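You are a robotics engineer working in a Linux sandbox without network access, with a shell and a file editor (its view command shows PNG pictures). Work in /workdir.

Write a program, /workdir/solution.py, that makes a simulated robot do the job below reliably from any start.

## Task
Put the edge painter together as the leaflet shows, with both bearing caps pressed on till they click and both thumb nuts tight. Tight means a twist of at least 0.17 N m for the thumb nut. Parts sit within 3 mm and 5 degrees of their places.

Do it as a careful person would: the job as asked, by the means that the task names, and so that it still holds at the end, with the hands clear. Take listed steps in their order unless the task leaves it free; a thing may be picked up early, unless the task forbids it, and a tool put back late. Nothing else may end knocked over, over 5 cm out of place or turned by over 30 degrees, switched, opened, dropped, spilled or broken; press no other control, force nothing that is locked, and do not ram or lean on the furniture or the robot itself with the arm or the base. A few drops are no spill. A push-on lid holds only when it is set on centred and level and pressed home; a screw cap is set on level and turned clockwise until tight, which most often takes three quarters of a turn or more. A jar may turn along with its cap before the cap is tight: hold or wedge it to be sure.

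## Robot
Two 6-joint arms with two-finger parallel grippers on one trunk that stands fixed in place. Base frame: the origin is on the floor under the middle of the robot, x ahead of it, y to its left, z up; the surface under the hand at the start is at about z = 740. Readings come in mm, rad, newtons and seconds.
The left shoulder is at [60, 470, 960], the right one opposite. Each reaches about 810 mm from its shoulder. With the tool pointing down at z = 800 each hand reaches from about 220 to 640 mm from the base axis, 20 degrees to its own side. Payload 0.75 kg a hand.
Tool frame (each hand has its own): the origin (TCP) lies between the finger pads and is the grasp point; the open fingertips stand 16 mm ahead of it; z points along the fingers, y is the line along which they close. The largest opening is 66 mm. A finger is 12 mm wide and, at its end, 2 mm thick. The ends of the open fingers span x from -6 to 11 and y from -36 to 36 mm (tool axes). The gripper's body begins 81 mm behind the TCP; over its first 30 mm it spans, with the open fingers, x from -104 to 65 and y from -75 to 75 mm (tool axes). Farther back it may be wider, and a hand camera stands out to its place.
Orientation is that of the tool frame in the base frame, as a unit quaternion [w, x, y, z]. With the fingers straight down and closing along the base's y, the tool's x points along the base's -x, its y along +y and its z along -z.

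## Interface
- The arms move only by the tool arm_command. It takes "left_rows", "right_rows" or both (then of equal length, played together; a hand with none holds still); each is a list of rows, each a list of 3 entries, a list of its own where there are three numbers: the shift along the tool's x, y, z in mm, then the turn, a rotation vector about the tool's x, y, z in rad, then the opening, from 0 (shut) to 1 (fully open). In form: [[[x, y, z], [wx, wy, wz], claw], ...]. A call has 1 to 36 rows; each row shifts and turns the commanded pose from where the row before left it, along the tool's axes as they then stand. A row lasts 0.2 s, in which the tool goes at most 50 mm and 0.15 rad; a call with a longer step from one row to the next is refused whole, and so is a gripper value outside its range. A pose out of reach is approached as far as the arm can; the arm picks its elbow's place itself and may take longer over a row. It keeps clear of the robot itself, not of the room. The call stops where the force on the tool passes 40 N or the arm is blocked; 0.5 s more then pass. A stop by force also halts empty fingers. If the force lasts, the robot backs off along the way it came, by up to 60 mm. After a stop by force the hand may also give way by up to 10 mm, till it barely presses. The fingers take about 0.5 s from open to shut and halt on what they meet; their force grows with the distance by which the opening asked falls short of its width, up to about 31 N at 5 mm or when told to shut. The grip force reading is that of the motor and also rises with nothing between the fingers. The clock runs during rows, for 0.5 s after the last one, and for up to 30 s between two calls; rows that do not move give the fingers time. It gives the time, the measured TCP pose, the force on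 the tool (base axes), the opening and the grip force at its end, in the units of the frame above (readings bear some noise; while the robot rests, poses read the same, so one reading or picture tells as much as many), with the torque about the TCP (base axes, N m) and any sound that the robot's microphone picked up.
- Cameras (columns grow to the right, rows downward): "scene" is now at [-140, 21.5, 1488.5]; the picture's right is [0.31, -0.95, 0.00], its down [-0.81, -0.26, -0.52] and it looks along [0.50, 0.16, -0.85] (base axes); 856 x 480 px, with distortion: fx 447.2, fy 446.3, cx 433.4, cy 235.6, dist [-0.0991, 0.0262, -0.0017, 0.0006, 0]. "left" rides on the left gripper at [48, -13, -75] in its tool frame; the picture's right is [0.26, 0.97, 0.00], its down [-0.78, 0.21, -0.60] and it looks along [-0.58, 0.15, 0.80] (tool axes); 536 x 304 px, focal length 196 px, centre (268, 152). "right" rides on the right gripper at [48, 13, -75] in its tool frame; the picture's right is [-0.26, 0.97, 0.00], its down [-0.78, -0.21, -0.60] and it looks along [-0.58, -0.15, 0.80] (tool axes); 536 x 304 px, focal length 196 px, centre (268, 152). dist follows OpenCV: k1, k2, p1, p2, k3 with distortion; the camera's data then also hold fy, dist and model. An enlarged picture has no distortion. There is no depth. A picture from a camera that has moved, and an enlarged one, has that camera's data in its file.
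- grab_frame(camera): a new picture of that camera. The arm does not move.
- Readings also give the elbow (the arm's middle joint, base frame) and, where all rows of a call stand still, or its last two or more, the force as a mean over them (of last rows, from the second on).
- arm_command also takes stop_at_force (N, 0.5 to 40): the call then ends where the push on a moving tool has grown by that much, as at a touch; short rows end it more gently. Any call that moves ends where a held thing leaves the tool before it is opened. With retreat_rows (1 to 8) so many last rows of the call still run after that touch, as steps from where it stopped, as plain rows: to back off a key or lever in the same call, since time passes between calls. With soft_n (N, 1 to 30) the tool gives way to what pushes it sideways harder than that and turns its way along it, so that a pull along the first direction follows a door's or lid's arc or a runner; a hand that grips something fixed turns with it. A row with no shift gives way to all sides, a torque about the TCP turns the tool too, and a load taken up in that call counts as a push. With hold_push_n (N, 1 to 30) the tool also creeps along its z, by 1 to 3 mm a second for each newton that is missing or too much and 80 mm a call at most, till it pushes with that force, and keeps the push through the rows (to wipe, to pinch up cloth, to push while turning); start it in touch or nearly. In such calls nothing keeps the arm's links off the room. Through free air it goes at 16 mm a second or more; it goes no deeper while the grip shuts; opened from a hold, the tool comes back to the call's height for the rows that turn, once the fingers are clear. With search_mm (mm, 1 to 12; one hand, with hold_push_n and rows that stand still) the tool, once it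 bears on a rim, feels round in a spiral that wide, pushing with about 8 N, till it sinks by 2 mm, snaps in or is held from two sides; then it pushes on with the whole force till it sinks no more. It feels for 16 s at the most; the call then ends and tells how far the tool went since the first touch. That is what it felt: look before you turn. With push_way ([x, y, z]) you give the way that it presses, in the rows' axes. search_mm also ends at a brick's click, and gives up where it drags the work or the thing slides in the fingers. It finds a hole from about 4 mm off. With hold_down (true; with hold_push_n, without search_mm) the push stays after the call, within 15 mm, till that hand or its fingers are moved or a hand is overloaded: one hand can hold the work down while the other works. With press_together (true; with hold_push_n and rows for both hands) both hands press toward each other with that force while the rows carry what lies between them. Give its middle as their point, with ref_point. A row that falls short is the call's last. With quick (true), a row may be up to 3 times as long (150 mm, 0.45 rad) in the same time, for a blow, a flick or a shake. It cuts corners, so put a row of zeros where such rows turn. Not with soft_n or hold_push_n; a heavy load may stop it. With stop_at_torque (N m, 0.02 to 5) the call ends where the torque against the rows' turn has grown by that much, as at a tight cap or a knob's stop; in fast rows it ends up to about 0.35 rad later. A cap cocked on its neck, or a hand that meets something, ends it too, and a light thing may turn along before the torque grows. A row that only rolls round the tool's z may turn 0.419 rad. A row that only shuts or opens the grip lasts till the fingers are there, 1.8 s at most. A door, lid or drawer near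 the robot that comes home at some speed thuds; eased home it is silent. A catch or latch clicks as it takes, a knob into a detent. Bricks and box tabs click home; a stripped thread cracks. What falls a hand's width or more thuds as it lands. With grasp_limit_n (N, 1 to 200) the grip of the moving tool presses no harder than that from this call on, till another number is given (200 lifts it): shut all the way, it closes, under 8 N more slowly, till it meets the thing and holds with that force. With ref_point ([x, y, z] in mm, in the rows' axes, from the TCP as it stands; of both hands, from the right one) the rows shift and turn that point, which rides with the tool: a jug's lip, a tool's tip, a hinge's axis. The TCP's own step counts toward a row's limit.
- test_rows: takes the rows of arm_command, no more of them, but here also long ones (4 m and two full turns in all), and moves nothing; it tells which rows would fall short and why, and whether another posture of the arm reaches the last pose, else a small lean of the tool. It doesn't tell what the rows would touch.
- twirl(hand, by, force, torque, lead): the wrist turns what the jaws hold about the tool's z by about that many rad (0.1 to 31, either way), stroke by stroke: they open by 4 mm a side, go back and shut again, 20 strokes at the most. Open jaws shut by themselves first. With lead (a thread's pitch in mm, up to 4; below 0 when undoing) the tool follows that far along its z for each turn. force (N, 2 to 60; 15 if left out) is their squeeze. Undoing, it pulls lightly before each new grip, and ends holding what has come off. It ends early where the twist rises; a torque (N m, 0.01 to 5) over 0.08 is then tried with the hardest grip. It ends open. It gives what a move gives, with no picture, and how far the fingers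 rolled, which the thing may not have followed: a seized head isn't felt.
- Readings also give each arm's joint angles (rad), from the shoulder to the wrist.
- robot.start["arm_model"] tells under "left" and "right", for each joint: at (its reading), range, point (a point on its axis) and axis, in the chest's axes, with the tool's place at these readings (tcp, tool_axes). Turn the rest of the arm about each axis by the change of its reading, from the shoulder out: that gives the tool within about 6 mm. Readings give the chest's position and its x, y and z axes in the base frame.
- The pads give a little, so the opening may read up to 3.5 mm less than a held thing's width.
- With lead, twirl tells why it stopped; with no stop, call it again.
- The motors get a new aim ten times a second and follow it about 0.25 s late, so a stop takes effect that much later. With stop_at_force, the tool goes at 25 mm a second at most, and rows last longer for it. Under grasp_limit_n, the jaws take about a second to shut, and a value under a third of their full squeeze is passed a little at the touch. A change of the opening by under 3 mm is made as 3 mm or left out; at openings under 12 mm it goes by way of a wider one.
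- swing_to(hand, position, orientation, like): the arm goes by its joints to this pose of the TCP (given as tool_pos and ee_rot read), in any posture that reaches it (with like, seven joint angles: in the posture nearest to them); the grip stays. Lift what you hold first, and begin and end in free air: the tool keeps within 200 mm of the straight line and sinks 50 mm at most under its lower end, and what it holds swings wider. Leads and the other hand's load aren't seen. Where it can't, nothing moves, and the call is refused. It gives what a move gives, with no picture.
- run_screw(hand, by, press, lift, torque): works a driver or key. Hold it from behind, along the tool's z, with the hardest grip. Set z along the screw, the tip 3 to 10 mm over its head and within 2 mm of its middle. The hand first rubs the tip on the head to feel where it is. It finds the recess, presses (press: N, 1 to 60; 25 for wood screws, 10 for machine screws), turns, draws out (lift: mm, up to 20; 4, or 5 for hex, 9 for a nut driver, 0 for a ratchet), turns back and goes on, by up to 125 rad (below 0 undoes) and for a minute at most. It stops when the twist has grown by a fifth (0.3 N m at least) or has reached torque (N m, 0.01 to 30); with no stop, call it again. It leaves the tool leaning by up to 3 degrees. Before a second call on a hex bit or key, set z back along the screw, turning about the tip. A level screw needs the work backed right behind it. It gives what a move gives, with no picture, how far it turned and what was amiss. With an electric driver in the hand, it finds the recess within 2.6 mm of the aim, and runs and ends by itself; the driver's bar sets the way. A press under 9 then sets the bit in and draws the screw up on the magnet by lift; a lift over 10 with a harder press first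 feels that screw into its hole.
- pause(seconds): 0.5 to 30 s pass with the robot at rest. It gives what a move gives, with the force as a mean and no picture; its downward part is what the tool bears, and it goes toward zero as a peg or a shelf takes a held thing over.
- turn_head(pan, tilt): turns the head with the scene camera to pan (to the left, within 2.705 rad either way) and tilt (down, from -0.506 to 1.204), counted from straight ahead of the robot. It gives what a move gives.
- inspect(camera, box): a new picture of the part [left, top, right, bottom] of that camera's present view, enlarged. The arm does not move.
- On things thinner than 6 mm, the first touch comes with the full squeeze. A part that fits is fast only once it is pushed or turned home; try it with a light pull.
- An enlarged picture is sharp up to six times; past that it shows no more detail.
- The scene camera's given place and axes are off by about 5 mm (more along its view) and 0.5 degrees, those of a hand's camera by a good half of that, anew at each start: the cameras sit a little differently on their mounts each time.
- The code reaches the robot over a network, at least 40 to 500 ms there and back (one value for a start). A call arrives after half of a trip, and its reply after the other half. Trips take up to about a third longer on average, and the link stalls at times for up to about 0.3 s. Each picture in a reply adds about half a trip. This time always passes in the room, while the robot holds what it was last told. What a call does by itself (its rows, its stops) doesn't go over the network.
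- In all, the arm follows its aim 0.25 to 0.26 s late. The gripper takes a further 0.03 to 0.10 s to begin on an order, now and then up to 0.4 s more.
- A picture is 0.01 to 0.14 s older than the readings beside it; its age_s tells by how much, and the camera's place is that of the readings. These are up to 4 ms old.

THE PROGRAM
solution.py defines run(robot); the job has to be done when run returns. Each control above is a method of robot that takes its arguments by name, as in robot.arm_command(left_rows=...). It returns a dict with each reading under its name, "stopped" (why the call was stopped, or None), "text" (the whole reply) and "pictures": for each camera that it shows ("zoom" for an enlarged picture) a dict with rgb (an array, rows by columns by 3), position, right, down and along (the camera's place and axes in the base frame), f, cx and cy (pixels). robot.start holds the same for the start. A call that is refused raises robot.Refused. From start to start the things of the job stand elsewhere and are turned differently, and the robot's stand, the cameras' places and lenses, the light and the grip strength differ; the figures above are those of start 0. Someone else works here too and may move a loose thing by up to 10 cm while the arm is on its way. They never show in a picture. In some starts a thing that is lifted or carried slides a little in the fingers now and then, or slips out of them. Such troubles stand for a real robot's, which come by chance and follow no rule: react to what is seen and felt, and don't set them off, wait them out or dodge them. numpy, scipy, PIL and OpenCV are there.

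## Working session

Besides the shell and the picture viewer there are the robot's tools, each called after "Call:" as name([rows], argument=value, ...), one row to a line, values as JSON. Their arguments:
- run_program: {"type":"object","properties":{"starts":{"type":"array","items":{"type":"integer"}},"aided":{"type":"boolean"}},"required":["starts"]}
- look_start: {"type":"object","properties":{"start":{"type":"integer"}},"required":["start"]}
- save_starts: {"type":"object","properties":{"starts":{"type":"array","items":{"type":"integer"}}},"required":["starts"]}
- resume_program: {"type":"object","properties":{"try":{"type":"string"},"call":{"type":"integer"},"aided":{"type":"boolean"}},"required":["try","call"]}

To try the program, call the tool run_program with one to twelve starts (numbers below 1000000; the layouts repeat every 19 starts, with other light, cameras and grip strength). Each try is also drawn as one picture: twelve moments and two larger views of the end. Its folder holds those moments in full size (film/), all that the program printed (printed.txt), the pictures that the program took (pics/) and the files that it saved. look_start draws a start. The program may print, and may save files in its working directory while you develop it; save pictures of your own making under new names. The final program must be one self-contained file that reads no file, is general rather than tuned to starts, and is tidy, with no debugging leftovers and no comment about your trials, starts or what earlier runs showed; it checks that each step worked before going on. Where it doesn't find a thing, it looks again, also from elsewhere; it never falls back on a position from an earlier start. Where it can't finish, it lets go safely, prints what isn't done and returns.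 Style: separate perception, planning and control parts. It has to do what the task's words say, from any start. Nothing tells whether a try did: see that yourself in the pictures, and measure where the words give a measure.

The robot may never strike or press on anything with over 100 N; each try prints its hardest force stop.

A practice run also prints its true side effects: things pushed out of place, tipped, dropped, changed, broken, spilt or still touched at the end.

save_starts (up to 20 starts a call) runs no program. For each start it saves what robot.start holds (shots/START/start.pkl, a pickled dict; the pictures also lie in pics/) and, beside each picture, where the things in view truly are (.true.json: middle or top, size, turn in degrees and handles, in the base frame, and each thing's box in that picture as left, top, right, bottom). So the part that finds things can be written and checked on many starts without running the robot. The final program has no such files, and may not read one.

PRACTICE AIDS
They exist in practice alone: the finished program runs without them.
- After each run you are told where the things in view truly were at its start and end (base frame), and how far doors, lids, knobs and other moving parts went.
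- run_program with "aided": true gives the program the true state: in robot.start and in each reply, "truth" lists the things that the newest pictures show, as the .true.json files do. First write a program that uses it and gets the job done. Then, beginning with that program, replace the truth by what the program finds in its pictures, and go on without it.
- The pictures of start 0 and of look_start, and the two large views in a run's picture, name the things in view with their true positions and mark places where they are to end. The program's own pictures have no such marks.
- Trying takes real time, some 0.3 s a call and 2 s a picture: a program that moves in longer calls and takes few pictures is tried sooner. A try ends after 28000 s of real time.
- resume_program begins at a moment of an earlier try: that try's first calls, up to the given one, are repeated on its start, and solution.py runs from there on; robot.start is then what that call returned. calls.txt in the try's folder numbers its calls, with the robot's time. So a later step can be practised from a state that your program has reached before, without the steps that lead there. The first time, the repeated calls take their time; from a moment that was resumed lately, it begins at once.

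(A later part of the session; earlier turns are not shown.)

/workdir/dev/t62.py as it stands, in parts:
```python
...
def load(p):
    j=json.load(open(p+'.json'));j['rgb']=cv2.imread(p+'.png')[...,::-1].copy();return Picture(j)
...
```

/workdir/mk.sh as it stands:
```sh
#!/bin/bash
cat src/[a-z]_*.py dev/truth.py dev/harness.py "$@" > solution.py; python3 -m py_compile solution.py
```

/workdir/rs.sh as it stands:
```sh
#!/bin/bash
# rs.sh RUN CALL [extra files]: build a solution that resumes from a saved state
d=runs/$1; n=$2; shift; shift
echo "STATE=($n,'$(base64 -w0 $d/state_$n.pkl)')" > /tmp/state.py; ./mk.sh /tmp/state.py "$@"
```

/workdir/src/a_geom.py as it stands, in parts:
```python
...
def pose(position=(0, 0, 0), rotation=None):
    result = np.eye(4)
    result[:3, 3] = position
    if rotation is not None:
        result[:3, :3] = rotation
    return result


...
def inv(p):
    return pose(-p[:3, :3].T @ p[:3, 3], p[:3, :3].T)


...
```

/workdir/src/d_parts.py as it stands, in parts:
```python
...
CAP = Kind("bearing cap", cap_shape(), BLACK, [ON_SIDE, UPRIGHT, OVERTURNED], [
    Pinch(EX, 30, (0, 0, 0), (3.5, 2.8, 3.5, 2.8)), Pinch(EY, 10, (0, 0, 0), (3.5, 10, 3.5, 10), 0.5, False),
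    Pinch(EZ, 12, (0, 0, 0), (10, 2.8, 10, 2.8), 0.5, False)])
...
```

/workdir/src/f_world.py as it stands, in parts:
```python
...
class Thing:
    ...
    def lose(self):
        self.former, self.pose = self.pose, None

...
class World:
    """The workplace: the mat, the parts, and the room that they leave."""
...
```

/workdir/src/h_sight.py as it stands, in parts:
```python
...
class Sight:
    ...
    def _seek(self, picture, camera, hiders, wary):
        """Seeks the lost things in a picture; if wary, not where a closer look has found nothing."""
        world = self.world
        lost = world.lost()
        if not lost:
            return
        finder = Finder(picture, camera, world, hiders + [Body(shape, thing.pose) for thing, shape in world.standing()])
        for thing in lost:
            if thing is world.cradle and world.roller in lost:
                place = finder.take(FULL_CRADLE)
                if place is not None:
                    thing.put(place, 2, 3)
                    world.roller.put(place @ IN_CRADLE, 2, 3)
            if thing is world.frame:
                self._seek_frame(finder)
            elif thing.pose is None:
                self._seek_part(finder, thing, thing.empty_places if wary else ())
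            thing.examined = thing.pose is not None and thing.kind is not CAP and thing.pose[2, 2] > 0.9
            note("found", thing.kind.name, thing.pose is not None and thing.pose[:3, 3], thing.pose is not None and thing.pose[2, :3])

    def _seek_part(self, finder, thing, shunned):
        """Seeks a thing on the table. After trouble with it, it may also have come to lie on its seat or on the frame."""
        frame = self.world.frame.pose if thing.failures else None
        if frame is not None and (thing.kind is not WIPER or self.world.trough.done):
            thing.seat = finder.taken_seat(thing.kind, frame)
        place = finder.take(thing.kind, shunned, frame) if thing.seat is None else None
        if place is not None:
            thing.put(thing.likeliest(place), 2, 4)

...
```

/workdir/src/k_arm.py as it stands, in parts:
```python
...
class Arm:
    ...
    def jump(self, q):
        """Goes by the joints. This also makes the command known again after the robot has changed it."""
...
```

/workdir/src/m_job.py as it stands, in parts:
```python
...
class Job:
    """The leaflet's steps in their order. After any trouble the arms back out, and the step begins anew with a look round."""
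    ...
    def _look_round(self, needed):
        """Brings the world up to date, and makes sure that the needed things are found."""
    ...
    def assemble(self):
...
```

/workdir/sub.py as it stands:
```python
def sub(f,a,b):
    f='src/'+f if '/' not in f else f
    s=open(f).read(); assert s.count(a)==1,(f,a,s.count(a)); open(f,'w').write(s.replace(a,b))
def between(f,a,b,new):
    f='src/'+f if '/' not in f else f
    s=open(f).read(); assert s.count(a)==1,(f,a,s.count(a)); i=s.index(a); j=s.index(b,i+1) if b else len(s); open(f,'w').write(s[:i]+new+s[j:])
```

```bash
cd /workdir && cat mj.py; ls runs/046_start144/pics | head -60 | tr '\n' ' '; awk '$1==69' runs/046_start144/notes.txt | cut -c1-100 | tail -22; cat src/g_find.py
```

```text
import sys,glob,cv2,numpy as np
d=sys.argv[1]
if not d.startswith('runs'): d=sorted(glob.glob('runs/'+d+'*'),key=len)[0]
ims=[]
for a in sys.argv[2:]:
    z=a.endswith('z');f=a.endswith('f');n=int(a.rstrip('zfp'))
    if a.endswith('p'): im=cv2.imread(glob.glob(f'{d}/pics/{n:03d}_*.png')[0]);im=(255*(im/255.)**0.7).astype('u1')
    else: im=cv2.imread(f'{d}/L{n:03d}.jpg')
    parts=[im[:,536:]] if z else [im[:,:536]] if f else [im] if a.endswith('p') else [im[:,:536],im[:,536:]]
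    for p in parts:
        p=np.ascontiguousarray(p);cv2.putText(p,a,(4,14),0,0.5,(0,255,255),1);ims.append(p)
cols=2 if len(ims)<=4 else 3
h=max(i.shape[0] for i in ims);w=max(i.shape[1] for i in ims);M=np.zeros((-(-len(ims)//cols)*h,cols*w,3),'u1')
for k,i in enumerate(ims): M[k//cols*h:k//cols*h+i.shape[0],k%cols*w:k%cols*w+i.shape[1]]=i
cv2.imwrite('v/a.png',M)
000_left.json 000_left.png 000_right.json 000_right.png 000_scene.json 000_scene.png 004_scene.json 004_scene.png 005_zoom.json 005_zoom.png 009_left.json 009_left.png 010_zoom.json 010_zoom.png 012_left.json 012_left.png 013_zoom.json 013_zoom.png 014_left.json 014_left.png 015_zoom.json 015_zoom.png 020_left.json 020_left.png 021_zoom.json 021_zoom.png 023_left.json 023_left.png 024_zoom.json 024_zoom.png 025_left.json 025_left.png 026_zoom.json 026_zoom.png 029_left.json 029_left.png 030_zoom.json 030_zoom.png 033_left.json 033_left.png 034_zoom.json 034_zoom.png 041_right.json 041_right.png 042_zoom.json 042_zoom.png 044_right.json 044_right.png 045_zoom.json 045_zoom.png 046_right.json 046_right.png 047_zoom.json 047_zoom.png 051_right.json 051_right.png 052_zoom.json 052_zoom.png 054_right.json 054_right.png 69    guess trough 0 [ -16.7  -101.44   18.  ] 0.72 149 0.37
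69    guess trough 0 [  -1.52 -101.4    22.  ] 0.73 139 0.37
69    guess trough 0 [  -1.45 -101.41   22.  ] 0.76 138 0.40
69    guess trough 0 [174.45 101.04   0.  ] 0.44 242 0.39
69    guess trough 0 [174.48 101.05   0.  ] 0.43 242 0.39
69    guess trough 0 [188.91  93.98  18.  ] 0.54 168 0.43
69    guess trough 0 [192.53  95.51  18.  ] 0.66 168 0.57
69    guess trough 0 [206.91 112.35  22.  ] 0.50 201 0.48
69    guess trough 0 [207.32 113.24  22.  ] 0.50 201 0.50
69    guess trough 0 [194.72 -65.8   -0.  ] 0.50 266 0.47
69    guess trough 0 [194.25 -54.3   -0.  ] 0.43 266 0.44
69    guess trough 0 [178.12 -63.72  18.  ] 0.54 168 0.47
69    guess trough 0 [212.71 -80.25  18.  ] 0.56 165 0.34
69    guess trough 0 [196.3  -64.39  22.  ] 0.57 168 0.51
69    guess trough 0 [201.53 -40.56  22.  ] 0.64 168 0.64
69    guess trough 0 [ 198.96 -148.19   -0.  ] 0.52 266 0.48
69    guess trough 0 [ 203.01 -134.02   -0.  ] 0.49 252 0.43
69    guess trough 0 [ 200.83 -119.57   18.  ] 0.55 168 0.35
69    guess trough 0 [ 201.6  -149.01   22.  ] 0.48 168 0.38
69    guess trough 0 [ 214.76 -121.96   22.  ] 0.58 201 0.37
69 found trough [652.96  23.23 762.02] [ 0. -0. -1.]
69 MOVE frame left w57 lean 15>15 skew 0 [556. 153.] -> [511. 243.] 


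class Finder:
    """Searches one picture for loose things: first for their colours, then for their edges."""
    STEP, SURE = 2.0, 0.6
    LEDGES = (12, 15, 53)  # heights of the frame's foot, the trough's floor and the deck, on which a dropped thing may lie
    AREA = grid((-230, -380), (230, 350), STEP)

    def __init__(self, picture, camera, world, hiders):
        self.picture, self.camera, self.world, self.mat = picture, camera, world, world.mat
        self.hiders = [Body(b.shape, b.pose, shown=False) for b in hiders]
        self.view = inv(camera.pose @ picture.drift)
        bare = apply(self.mat, grid((-180, -220), (160, 220), 10).reshape(-1, 3))
        bare = bare[self._in_view(bare)]
        grey = np.median(self._at(picture.rgb, bare) if len(bare) > 20 else picture.rgb.reshape(-1, 3), 0)
        red, green, blue = np.moveaxis(np.log((cv2.GaussianBlur(picture.rgb, (0, 0), 0.8) + 6) / (grey + 6)), -1, 0)
        self.colours = np.dstack([(red + green + blue) / 3, red - green, green - blue])

    def _at(self, image, points):
        pixels = self.picture.project(apply(self.view, points))
        return self.picture.sample(image, pixels if points.ndim > 2 else pixels[None]).reshape(points.shape[:-1] + image.shape[2:])

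    def _in_view(self, points):
        seen = apply(self.view, points)
        visible = (seen[:, 2] > 25) & self.picture.contains(self.picture.project(seen))
        for body in self.hiders + [self.camera] * (self.camera.shape is not None):
            keep = np.flatnonzero(visible)
            visible[keep] = ~body.shape.hides(apply(inv(body.pose), points[keep]), inv(self.view @ body.pose)[:3, 3])
        return visible

    def _likeness(self, kind):
        """How well each pixel has the kind's colour, but for those of seated parts of the same colour."""
        misses = [(((self.colours - middle) / tolerance) ** 4).sum(2) for middle, tolerance in kind.colour.reshape(-1, 2, 3)]
        likeness, frame = np.exp(-0.7 * np.min(misses, 0)).astype(np.float32), self.world.frame
        for thing in self.world.things:
            if thing.seat is not None and frame.pose is not None and np.array_equal(thing.kind.colour, kind.colour):
                skin = apply(self.view @ frame.pose @ thing.seat, thing.kind.shape.skin)
                if skin[:, 2].min() > 25:
                    cv2.fillConvexPoly(likeness, cv2.convexHull(self.picture.project(skin).astype(np.int32)), 0.0)
        return likeness

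    def _at_workplace(self, points):
        """Whether points lie clear of the leaflets and of the neighbours' work."""
        x, y, _ = np.moveaxis(apply(inv(self.mat), points), -1, 0)
        return (x < 215) & (y < 304) & (y > -350)

    def seeds(self, kind, level, frame):
        """The points of the table, or of the frame at a level above it, at which the kind's footprint best covers its colour."""
        height = min(apply(kind.rests[0], kind.shape.skin)[:, 2].mean(), 12)
        points = apply(self.mat, self.AREA + (level + height) * EZ)
        plan = self._at(self._likeness(kind), points)
        coloured = plan > 0.2
        coloured[coloured] = self._in_view(points[coloured])
        plan, heat = plan * coloured, np.zeros_like(plan)
        half = self.STEP * int(kind.radius / self.STEP + 8)
        cells = grid((-half, -half), (half, half), self.STEP)
        for yaw in kind.headings(kind.rests[0])[::2]:
            back = inv(turn(EZ, yaw) @ kind.rests[0])
            inside = kind.shape.hides(apply(back, cells.reshape(-1, 3)), apply(back, 1e5 * EZ))
            inside = inside.reshape(cells.shape[:2]).astype(np.float32)
            rim = cv2.dilate(inside, np.ones((11, 11))) - cv2.dilate(inside, np.ones((5, 5)))
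            heat = np.maximum(heat, cv2.filter2D(plan, -1, inside / inside.sum() - rim / rim.sum()))
        heat *= (np.abs(apply(inv(frame), points)[..., :2]) < FRAME_FOOT).all(-1) if level else self._at_workplace(points)
        seeds, least = [], max(0.12, 0.25 * heat.max())
        while len(seeds) < 5 and heat.max() > least:
            row, column = np.unravel_index(heat.argmax(), heat.shape)
            seeds.append(points[row, column] - height * EZ)
            cv2.circle(heat, (int(column), int(row)), int(kind.radius / self.STEP) + 1, 0.0, -1)
        return seeds

    def _guesses(self, kind, rest, seed):
        """The two poses near the seed in which the edges of a thing in this rest agree best with the picture."""
        span = 6 + 0.25 * kind.radius
        steps = np.linspace(-span, span, 2 * int(span / 2.2) + 1)
        shifts = np.array([shift(x, y) for x in steps for y in steps])
        reach = int(np.clip(2.2 * self.picture.f / apply(self.view, seed)[2], 2, 10))
        stride = 1 + len(kind.shape.samples) // 250
        middle = (apply(rest, kind.shape.skin).max(0) + apply(rest, kind.shape.skin).min(0)) * (0.5, 0.5, 0)
        options = []
        for yaw in kind.headings(rest):
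            place = pose(seed, rot(EZ * yaw)) @ pose(-middle) @ rest
            trace = Traces(self.picture, self.camera, [Body(kind.shape, place)] + self.hiders, 0, stride)
            if len(trace.body) > 10:
                scores = self.picture.agreement(self.view @ shifts @ place, trace.points, trace.direction, trace.weight, reach)
                options.append((scores.max(), shifts[scores.argmax()] @ place))
        return [place for _, place in sorted(options, key=lambda option: -option[0])[:2]]

    def _overlap(self, body, likeness):
        """How well the body's silhouette and the patch of its colour cover each other, from 0 to 1."""
        eye, skin = inv(self.view)[:3, 3], apply(body.pose, body.shape.skin)
        level = skin[:, 2].min() + 0.5
        shadow = eye + (skin - eye) * (eye[2] - level) / np.maximum(eye[2] - skin[:, 2:], 20)
        low, high = shadow.min(0)[:2] - 5, shadow.max(0)[:2] + 5
        points = grid(low, high, (high - low).max() / 45).reshape(-1, 3) + level * EZ
        points = points[self._in_view(points)]
        if len(points) < 50:
            return 0.0
        covered, colour = body.shape.hides(apply(inv(body.pose), points), apply(inv(body.pose), eye)), self._at(likeness, points)
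        return (covered * colour).sum() / (np.maximum(covered, colour).sum() + 1e-6)

    def _plausible(self, body, raised):
        """Whether a body lies at the workplace and within no other thing and, if it is raised, on one of them."""
        room = min([body.shape.clearance(other.shape, inv(body.pose) @ other.pose) for other in self.hiders], default=np.inf)
        return self._at_workplace(body.pose[:3, 3]) and room > -2 and (room < 2 or not raised)

    def _fitted(self, body):
        """Fits a body, and gives a score for its edges."""
        fit([self.picture], self.camera, [body] + self.hiders, (3.0, 1.8, 1.1))
        return body.support * body.count / (body.count + 4)

    def fits(self, kind, seed):
        """Bodies fitted near the seed in each of the kind's rests, with scores for their edges."""
        for rank, rest in enumerate(kind.rests):
            for guess in self._guesses(kind, rest, seed):
                body = Body(kind.shape, guess, spread((4, 4, 0.1), (0.1, 0.1, 8)))
                score = self._fitted(body) - 0.04 * (rank > 0)
                if self._plausible(body, seed[2] > World.TABLE + 8):
                    yield body, score

    def taken_seat(self, kind, frame):
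        """The open seat on which a thing of the kind rests, if there is one."""
        likeness = self._likeness(kind)
        for seat in {tuple(seat[:3, 3]): seat for seat in self.world.open_seats(kind)}.values():
            seat = shift(z=REST_HEIGHT.get(kind, 0)) @ seat
            body = Body(kind.shape, frame @ seat, spread(1, 2))
            score = self._fitted(body) + 0.5 * (self._overlap(body, likeness) - 0.6)
            note("   at seat", kind.name, offset(body.pose, frame @ seat), body.support, body.count, score)
            if score > self.SURE and norm(offset(body.pose, frame @ seat)[:3]) < 4:
                self.hiders.append(Body(body.shape, body.pose, shown=False))
                return seat

    def take(self, kind, shunned=(), frame=None):
        """Finds one thing of the kind, away from the shunned points, and gives its pose. From then on it hides others.

        Given the frame's pose, it is also sought on the frame's ledges and at the height of its seat.
        """
        likeness, best, best_score, levels = self._likeness(kind), None, self.SURE, [0]
        if frame is not None:
            seat_level = apply(SEATS[kind][0], kind.shape.skin)[:, 2].min()
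            levels = sorted({*self.LEDGES, round(seat_level)}) + levels
        for level, seed in ((level, seed) for level in levels for seed in self.seeds(kind, level, frame)):
            if level == 0 and best_score > 0.8:
                break
            for body, score in self.fits(kind, seed):
                score += 0.5 * (self._overlap(body, likeness) - 0.6)
                note("   guess", kind.name, level, apply(inv(self.mat), body.pose[:3, 3]), body.support, body.count, score)
                if score > best_score and all(norm(body.pose[:3, 3] - point) > 12 for point in shunned):
                    best, best_score = body, score
        if best:
            self.hiders.append(Body(best.shape, best.pose, shown=False))
            return best.pose


def find_mat(picture):
    """The pose of this workplace's mat in a picture of the scene camera, roughly."""
    places = np.array([pose((x, y, World.TABLE), rot(EZ * yaw * DEG))
                       for x in range(320, 600, 6) for y in range(-220, 260, 6) for yaw in range(-8, 9, 2)])
    samples = MAT_OUTLINE.samples[::3]
    return places[picture.agreement(inv(picture.camera) @ places, samples[:, :3], samples[:, 3:6], samples[:, 13], 3).argmax()]
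```

```bash
cd /workdir && ls runs/046_start144/pics | grep -E "^0(6|7|8)[0-9].*png" | tr '\n' ' '; python3 - <<'EOF'
import cv2,glob,numpy as np
fs=[f for f in sorted(glob.glob('runs/046_start144/pics/0[6-9]*.png'))]
sc=[i for i,f in enumerate(fs) if 'scene' in f]
a=cv2.imread(fs[sc[0]+1]);print(fs[sc[0]+1]);cv2.imwrite('v/a.png',a)
EOF
```

```text
060_right.png 061_zoom.png 065_right.png 066_zoom.png 072_left.png 073_zoom.png 080_scene.png 081_zoom.png 084_left.png 085_zoom.png 087_left.png 088_zoom.png runs/046_start144/pics/081_zoom.png
```

View /workdir/v/a.png

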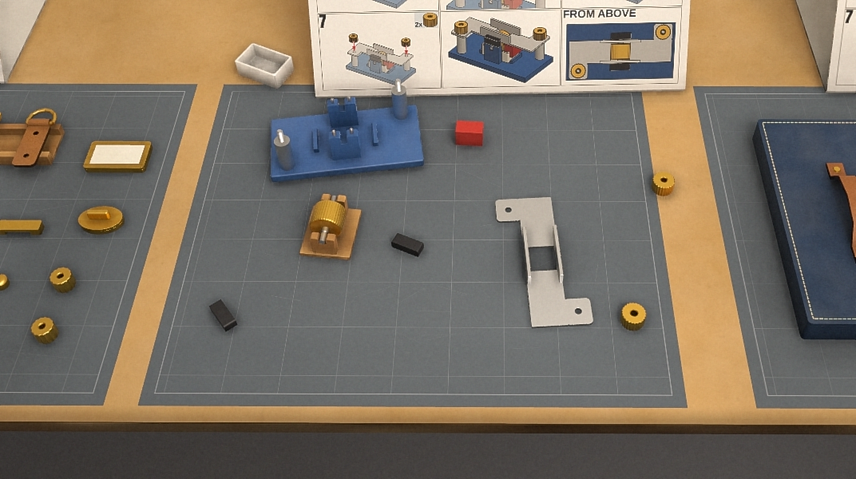

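```bash
cd /workdir && sed -n '/def room/,/^$/p' src/f_world.py; sed -n 40,52p src/f_world.py; grep -n -i "leaflet" src/*.py | cut -c1-170; python3 - <<'EOF'
import glob,json,numpy as np
seen={}
for f in sorted(glob.glob('shots/*/pics/*scene*.true.json')):
    s=int(f.split('/')[1]);T=json.load(open(f))
    T=T if isinstance(T,list) else T.get('things',T)
    for t in T:
        if 'leaflet' in t['name'] and 'edge' in t['name']: seen[s%19]=(s,t.get('centre',t.get('middle')),t.get('yaw'),t.get('size'))
for k in sorted(seen): print(k,seen[k])
EOF
grep -h "^5 mat\|^[0-9]* mat " runs/04[16]_start*/notes.txt | head -0; for d in runs/04[16]_start*; do s=${d##*start}; echo $((s%19)) $(grep -m1 " mat " $d/notes.txt); done | sort -n | uniq -w2
```

```text
    def room(self, points):
        """How far each point keeps from the table, the robot's base plate, the leaflets and the neighbours' work."""
        x, y, z = np.moveaxis(apply(inv(self.mat), points), -1, 0)
        plate = np.maximum(points[..., 0] - 195, points[..., 2] - 850)
        return np.minimum.reduce([z, plate, 0.8 * (self.leaflet_line + 0.72 * z - x), np.maximum(302 - y, z - 32),
                                  np.maximum(y + 351, z - 35), np.maximum(y + 395, z - 62)])

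    def loose(self):
        return self.pose is not None and self.seat is None and not self.held


class World:
    """The workplace: the mat, the parts, and the room that they leave."""
    TABLE = 740.0
    ABOVE_ALL = TABLE + 92
    LEAFLET_LINES = (170, 182, 194, 206, 218)  # how far behind the mat's middle the leaflets may stand, the wariest guess first

    def __init__(self):
        self.mat, self.leaflet_line, self.sounds = None, self.LEAFLET_LINES[0], ""
        self.frame, self.cradle, self.roller = Thing(FRAME), Thing(CRADLE), Thing(ROLLER)
src/f_world.py:48:    LEAFLET_LINES = (170, 182, 194, 206, 218)  # how far behind the mat's middle the leaflets may stand, the wariest guess first
src/f_world.py:51:        self.mat, self.leaflet_line, self.sounds = None, self.LEAFLET_LINES[0], ""
src/f_world.py:87:        """How far each point keeps from the table, the robot's base plate, the leaflets and the neighbours' work."""
src/f_world.py:90:        return np.minimum.reduce([z, plate, 0.8 * (self.leaflet_line + 0.72 * z - x), np.maximum(302 - y, z - 32),
src/g_find.py:43:        """Whether points lie clear of the leaflets and of the neighbours' work."""
src/j_plan.py:120:        The hand keeps as far from the leaflets as it can.
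src/j_plan.py:122:        for snug, line in itertools.product((False, True), World.LEAFLET_LINES):
src/j_plan.py:123:            self.world.leaflet_line = line
src/j_plan.py:127:        self.world.leaflet_line = World.LEAFLET_LINES[0]
src/m_job.py:6:    """The leaflet's steps in their order. After any trouble the arms back out, and the step begins anew with a look round."""
src/m_job.py:102:        """The parts that are not done, in the leaflet's order. After a pop the caps have to be pressed again."""
1 (1, [666.0, 52.0, 873.0], -89.0, [420.0, 193.0, 265.0])
3 (3, [682.0, 53.0, 873.0], -100.0, [420.0, 193.0, 265.0])
4 (4, [703.0, -95.0, 873.0], -98.0, [420.0, 193.0, 265.0])
5 (5, [677.0, 85.0, 873.0], -90.0, [420.0, 193.0, 265.0])
6 (6, [700.0, -82.0, 873.0], -97.0, [420.0, 193.0, 265.0])
8 (8, [684.0, 82.0, 873.0], -88.0, [420.0, 193.0, 265.0])
12 (12, [684.0, 125.0, 873.0], -89.0, [420.0, 193.0, 265.0])
16 (16, [714.0, 128.0, 873.0], -100.0, [420.0, 193.0, 265.0])
0 5 mat [397.63 63.77] 0.65
1 5 mat [396.21 113.54] 0.66
2 5 mat [493.83 23.81] 0.65
3 5 mat [394.64 65.85] 0.66
4 5 mat [392.08 -82.69] 0.64
5 5 mat [398.78 13.09] 0.62
6 5 mat [394.38 22.41] 0.67
7 5 mat [394.59 17.12] 0.64
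8 5 mat [389.97 64.45] 0.65
9 5 mat [482.38 19.15] 0.69
10 5 mat [442.66 11.09] 0.67
11 5 mat [451.51 64.19] 0.67
12 5 mat [394.82 69.7 ] 0.64
13 5 mat [440.38 71.25] 0.66
14 5 mat [441.8 26.3] 0.69
15 5 mat [490.57 18.92] 0.65
16 5 mat [391.55 125.5 ] 0.66
17 5 mat [499.54 123.25] 0.67
18 5 mat [440.85 20.88] 0.66
```

```bash
cd /workdir && python3 - <<'EOF'
from sub import *
sub('g_find.py','while len(seeds) < 5 and','while len(seeds) < (4 if level else 9) and')
EOF
cat > dev/x47.py <<'EOF'
def main(robot):
    job=Job(robot)
    for a in job.skills.arms: a.jump(a.q)
    job.world.trough.lose()
    job._look_round([job.world.frame])
    print(job.world.trough.pose)
EOF
./rs.sh 046_start144 85 dev/x47.py; head -3 runs/046_start144/calls.txt; sed -n 84,87p runs/046_start144/calls.txt | cut -c1-150
```

```text
1 1.4 s swing_to
2 3.3 s swing_to
3 4.5 s turn_head
84 152.6 s grab_frame
85 152.8 s inspect
86 157.4 s arm_command
87 158.2 s swing_to
```

Call:
resume_program(try="046_start144", call=85, aided=true)

```text
start 144: the program ran to its end; ended at 159 s after 6 calls; force stops 0; side effects: none; picture: runs/047_start144/film.png
truly, at the start (base frame, mm): edge painter frame middle [549.0, 158.0, 772.0], turned -81.0 degrees; paint trough middle [573.0, 302.0, 751.0], turned 65.0 degrees; paint roller middle [432.0, 162.0, 764.0], turned -96.0 degrees; paint wiper middle [559.0, 25.0, 751.0], turned 176.0 degrees; guide deck middle [401.0, -48.0, 748.0], turned 4.0 degrees; bearing cap middle [415.0, 84.0, 745.0], turned -115.0 degrees; bearing cap middle [334.0, 251.0, 745.0], turned -141.0 degrees; thumb nut middle [493.0, -177.0, 747.0], turned -160.0 degrees; thumb nut middle [333.0, -130.0, 747.0], turned 44.0 degrees; roller cradle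 middle [432.0, 162.0, 754.0], turned -96.0 degrees; oval turn lock middle [445.0, 395.0, 749.0], turned -90.0 degrees; knurled handle nut middle [370.0, 410.0, 748.0], turned -90.0 degrees; knurled handle nut middle [315.0, 410.0, 748.0], turned -90.0 degrees; name card frame middle [530.0, 400.0, 744.0], turned -90.0 degrees; rivet cap middle [370.0, 471.0, 745.0], turned -90.0 degrees; strap keeper middle [435.0, 475.0, 744.0], turned -90.0 degrees
truly, at the end (base frame, mm): edge painter frame middle [509.0, 235.0, 772.0], turned -25.0 degrees; paint trough middle [665.0, 264.0, 751.0], turned 64.0 degrees; paint roller middle [432.0, 162.0, 764.0], turned -96.0 degrees; paint wiper middle [559.0, 25.0, 751.0], turned 176.0 degrees; guide deck middle [401.0, -48.0, 748.0], turned 4.0 degrees; bearing cap middle [415.0, 84.0, 745.0], turned -115.0 degrees; bearing cap middle [334.0, 251.0, 745.0], turned -141.0 degrees; thumb nut middle [493.0, -177.0, 747.0], turned -160.0 degrees; thumb nut middle [333.0, -130.0, 747.0], turned 44.0 degrees; rivet cap middle [315.0, 471.0, 745.0], turned -90.0 degrees; rivet cap middle [315.0, 523.0, 745.0], turned -90.0 degrees; rivet cap middle [370.0, 471.0, 745.0], turned -90.0 degrees; knurled handle nut middle [315.0, 410.0, 748.0], turned -90.0 degrees; short divider middle [322.0, -590.0, 762.0], turned -90.0 degrees; rivet cap middle [370.0, 523.0, 745.0], turned -90.0 degrees; knurled handle nut middle [370.0, 410.0, 748.0], turned -90.0 degrees
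[[  0.52  -0.     0.85 652.84]
 [  0.85  -0.    -0.52 256.53]
 [  0.     1.    -0.   758.04]
 [  0.     0.     0.     1.  ]]
calls 91 clock 159 real 7
```

```bash
cd /workdir && grep "guess\|found" runs/047_start144/notes.txt | awk '$NF>0.5 || /found/' | cut -c1-110
```

```text
91    guess trough 0 [210.73  98.12   0.  ] 0.55 266 0.51
91    guess trough 0 [207.59 112.14  18.  ] 0.63 149 0.55
91    guess trough 0 [192.43  95.58  18.  ] 0.66 168 0.58
91    guess trough 0 [207.49 117.16  22.  ] 0.60 154 0.57
91    guess trough 0 [200.96 192.73  18.  ] 0.67 197 0.64
91    guess trough 0 [201.34 192.65  18.  ] 0.63 198 0.62
91 found trough [652.84 256.53 758.04] [ 0.  1. -0.]
```

```bash
cd /workdir && python3 - <<'EOF'
from sub import *
sub('g_find.py','return (x < 215) &','return (x < 230) &')
EOF
./rs.sh 046_start144 85 dev/x47.py; ls dev/*.py | tr '\n' ' '; cat t.sh; grep -l "shots" dev/*.py
```

```text
dev/base0.py dev/bundle.py dev/cp.py dev/e1.py dev/e2.py dev/e3.py dev/e4.py dev/e5.py dev/e6.py dev/grid.py dev/harness.py dev/kin0.py dev/lf.py dev/lg.py dev/lj.py dev/lq.py dev/lr.py dev/m1.py dev/m2.py dev/m3.py dev/nut.py dev/off.py dev/parts0.py dev/pics.py dev/rect.py dev/stitch.py dev/t1.py dev/t10.py dev/t11.py dev/t12.py dev/t13.py dev/t14.py dev/t15.py dev/t16.py dev/t17.py dev/t2.py dev/t20.py dev/t21.py dev/t22.py dev/t23.py dev/t24.py dev/t3.py dev/t30.py dev/t31.py dev/t4.py dev/t5.py dev/t6.py dev/t60.py dev/t61.py dev/t62.py dev/t63.py dev/t64.py dev/t65.py dev/t66.py dev/t7.py dev/t70.py dev/t71.py dev/t72.py dev/t73.py dev/t74.py dev/t8.py dev/t9.py dev/tools.py dev/truth.py dev/ws.py dev/x1.py dev/x2.py dev/x3.py dev/x30.py dev/x31.py dev/x32.py dev/x33.py dev/x34.py dev/x40.py dev/x41.py dev/x47.py #!/bin/bash
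cat src/[a-k]_*.py dev/truth.py "$@" > /tmp/run_$$.py; python3 /tmp/run_$$.py $ARGS
dev/pics.py
dev/t10.py
dev/t14.py
dev/t2.py
dev/t30.py
dev/t4.py
dev/t6.py
dev/t64.py
dev/t8.py
dev/t9.py
```

Call:
resume_program(try="046_start144", call=85, aided=true)

```text
start 144: the program ran to its end; ended at 159 s after 6 calls; force stops 0; side effects: none; picture: runs/048_start144/film.png
truly, at the start (base frame, mm): edge painter frame middle [549.0, 158.0, 772.0], turned -81.0 degrees; paint trough middle [573.0, 302.0, 751.0], turned 65.0 degrees; paint roller middle [432.0, 162.0, 764.0], turned -96.0 degrees; paint wiper middle [559.0, 25.0, 751.0], turned 176.0 degrees; guide deck middle [401.0, -48.0, 748.0], turned 4.0 degrees; bearing cap middle [415.0, 84.0, 745.0], turned -115.0 degrees; bearing cap middle [334.0, 251.0, 745.0], turned -141.0 degrees; thumb nut middle [493.0, -177.0, 747.0], turned -160.0 degrees; thumb nut middle [333.0, -130.0, 747.0], turned 44.0 degrees; roller cradle middle [432.0, 162.0, 754.0], turned -96.0 degrees; oval turn lock middle [445.0, 395.0, 749.0], turned -90.0 degrees; knurled handle nut middle [370.0, 410.0, 748.0], turned -90.0 degrees; knurled handle nut middle [315.0, 410.0, 748.0], turned -90.0 degrees; name card frame middle [530.0, 400.0, 744.0], turned -90.0 degrees; rivet cap middle [370.0, 471.0, 745.0], turned -90.0 degrees; strap keeper middle [435.0, 475.0, 744.0], turned -90.0 degrees
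truly, at the end (base frame, mm): edge painter frame middle [509.0, 235.0, 772.0], turned -25.0 degrees; paint trough middle [665.0, 264.0, 751.0], turned 64.0 degrees; paint roller middle [432.0, 162.0, 764.0], turned -96.0 degrees; paint wiper middle [559.0, 25.0, 751.0], turned 176.0 degrees; guide deck middle [401.0, -48.0, 748.0], turned 4.0 degrees; bearing cap middle [415.0, 84.0, 745.0], turned -115.0 degrees; bearing cap middle [334.0, 251.0, 745.0], turned -141.0 degrees; thumb nut middle [493.0, -177.0, 747.0], turned -160.0 degrees; thumb nut middle [333.0, -130.0, 747.0], turned 44.0 degrees; rivet cap middle [315.0, 471.0, 745.0], turned -90.0 degrees; rivet cap middle [315.0, 523.0, 745.0], turned -90.0 degrees; rivet cap middle [370.0, 471.0, 745.0], turned -90.0 degrees; knurled handle nut middle [315.0, 410.0, 748.0], turned -90.0 degrees; short divider middle [322.0, -590.0, 762.0], turned -90.0 degrees; rivet cap middle [370.0, 523.0, 745.0], turned -90.0 degrees; knurled handle nut middle [370.0, 410.0, 748.0], turned -90.0 degrees
[[  0.43  -0.9   -0.   671.39]
 [  0.9    0.43   0.   257.99]
 [  0.    -0.     1.   740.04]
 [  0.     0.     0.     1.  ]]
calls 91 clock 159 real 5
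```

```bash
cd /workdir && python3 - <<'EOF'
from sub import *
sub('h_sight.py','''            thing.examined = thing.pose is not None and thing.kind is not CAP and thing.pose[2, 2] > 0.9
''','''            thing.examined = thing.pose is not None and self._plain(thing)
''')
sub('h_sight.py','''    def _seek_part(self''','''    def _plain(self, thing):
        """Whether a find needs no closer look: it stands upright, is no cap, and can't be a drawing on the leaflet."""
        depth = (inv(self.world.mat) @ thing.pose)[0, 3]
        return thing.kind is not CAP and thing.pose[2, 2] > 0.9 and depth < World.LEAFLET_LINES[0]

    def _seek_part(self''')
EOF
sed -n 112,135p src/j_plan.py; grep -n "examined" src/*.py | cut -c1-140
cat > dev/x48.py <<'EOF'
def main(robot):
    job=Job(robot)
    for a in job.skills.arms: a.jump(a.q)
    w=job.world
    job.parts=job.parts[:3]
    try: job.assemble()
    except Trouble as t: print('Giving up',t)
EOF
./rs.sh 046_start144 291 dev/x48.py
```

```text
            k, arm, grip = np.unravel_index(total.argmin(), total.shape)
            chain += [(places[k], arm, grip), (onward[:, arm, grip].argmin(), arm, grip)]
            places = [chain[-1][0]]
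        return chain

    def next_move(self, thing, direct=True, path=None):
        """The first transfer of the cheapest chain that brings a thing to its seat. Unless direct, it ends on the table.

        The hand keeps as far from the leaflets as it can.
        """
        for snug, line in itertools.product((False, True), World.LEAFLET_LINES):
            self.world.leaflet_line = line
            move = self._first_move(thing, direct, path, snug)
            if move:
                return move
        self.world.leaflet_line = World.LEAFLET_LINES[0]
        raise Trouble("there is no way to move the " + thing.kind.name)

    def _first_move(self, thing, direct, path, snug):
        kind, standing = thing.kind, self.world.standing(thing)
        path = self.world.frame.pose[None] if path is None else path
        seats = self.world.open_seats(kind)
        places = [*(path[-1] @ seats), *self._stages(thing, path)]
        first, checked = len(places), set()
src/f_world.py:15:        self.seen, self.examined = False, False
src/h_sight.py:80:            thing.examined = thing.pose is not None and self._plain(thing)
src/l_skills.py:85:        thing.examined = True
src/m_job.py:42:            elif in_way[0].examined:
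src/m_job.py:78:                if not thing.examined:
```

Call:
resume_program(try="046_start144", call=291, aided=true)

```text
start 144: the program ran to its end; ended at 496 s after 74 calls; force stops 0; side effects: none; picture: runs/049_start144/film.png
truly, at the start (base frame, mm): edge painter frame middle [549.0, 158.0, 772.0], turned -81.0 degrees; paint trough middle [573.0, 302.0, 751.0], turned 65.0 degrees; paint roller middle [432.0, 162.0, 764.0], turned -96.0 degrees; paint wiper middle [559.0, 25.0, 751.0], turned 176.0 degrees; guide deck middle [401.0, -48.0, 748.0], turned 4.0 degrees; bearing cap middle [415.0, 84.0, 745.0], turned -115.0 degrees; bearing cap middle [334.0, 251.0, 745.0], turned -141.0 degrees; thumb nut middle [493.0, -177.0, 747.0], turned -160.0 degrees; thumb nut middle [333.0, -130.0, 747.0], turned 44.0 degrees; roller cradle middle [432.0, 162.0, 754.0], turned -96.0 degrees; oval turn lock middle [445.0, 395.0, 749.0], turned -90.0 degrees; knurled handle nut middle [370.0, 410.0, 748.0], turned -90.0 degrees; knurled handle nut middle [315.0, 410.0, 748.0], turned -90.0 degrees; name card frame middle [530.0, 400.0, 744.0], turned -90.0 degrees; rivet cap middle [370.0, 471.0, 745.0], turned -90.0 degrees; strap keeper middle [435.0, 475.0, 744.0], turned -90.0 degrees
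truly, at the end (base frame, mm): edge painter frame middle [509.0, 235.0, 772.0], turned -25.0 degrees; paint trough middle [510.0, 236.0, 763.0], turned -25.0 degrees; paint roller middle [432.0, 162.0, 764.0], turned -96.0 degrees; paint wiper middle [486.0, 247.0, 775.0], turned -25.0 degrees; guide deck middle [401.0, -48.0, 748.0], turned 4.0 degrees; bearing cap middle [415.0, 84.0, 745.0], turned -115.0 degrees; bearing cap middle [334.0, 251.0, 745.0], turned -141.0 degrees; thumb nut middle [493.0, -177.0, 747.0], turned -160.0 degrees; thumb nut middle [333.0, -130.0, 747.0], turned 44.0 degrees; roller cradle middle [432.0, 162.0, 754.0], turned -96.0 degrees; oval turn lock middle [445.0, 395.0, 749.0], turned -90.0 degrees; name card frame middle [530.0, 400.0, 744.0], turned -90.0 degrees; knurled handle nut middle [370.0, 410.0, 748.0], turned -90.0 degrees; strap keeper middle [435.0, 475.0, 744.0], turned -90.0 degrees; knurled handle nut middle [315.0, 410.0, 748.0], turned -90.0 degrees; ring tab middle [547.0, 490.0, 758.0], turned 0.0 degrees
calls 365 clock 495 real 42
```

```bash
cd /workdir && grep "lowered\|rubbed\|seated\|TROUBLE" runs/049_start144/notes.txt | cut -c1-120; ./mk.sh
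```

```text
354 lowered wiper [-1.3 0.8 -1.9 | 0.4 0.2 -0.2]
355 rubbed [-1.2 1.5 -2.8 | 0.6 0.2 -0.2]
358 lowered wiper [-1.2 0.9 -0.5 | 0.4 0.5 -0.2]
363 seated trough [-0.1 -0.2 0.2 | 1.1 0.4 -0.2] 0.80 260
365 seated wiper [-0.0 -0.9 -0.0 | -0.1 0.3 0.1] 0.86 206
```

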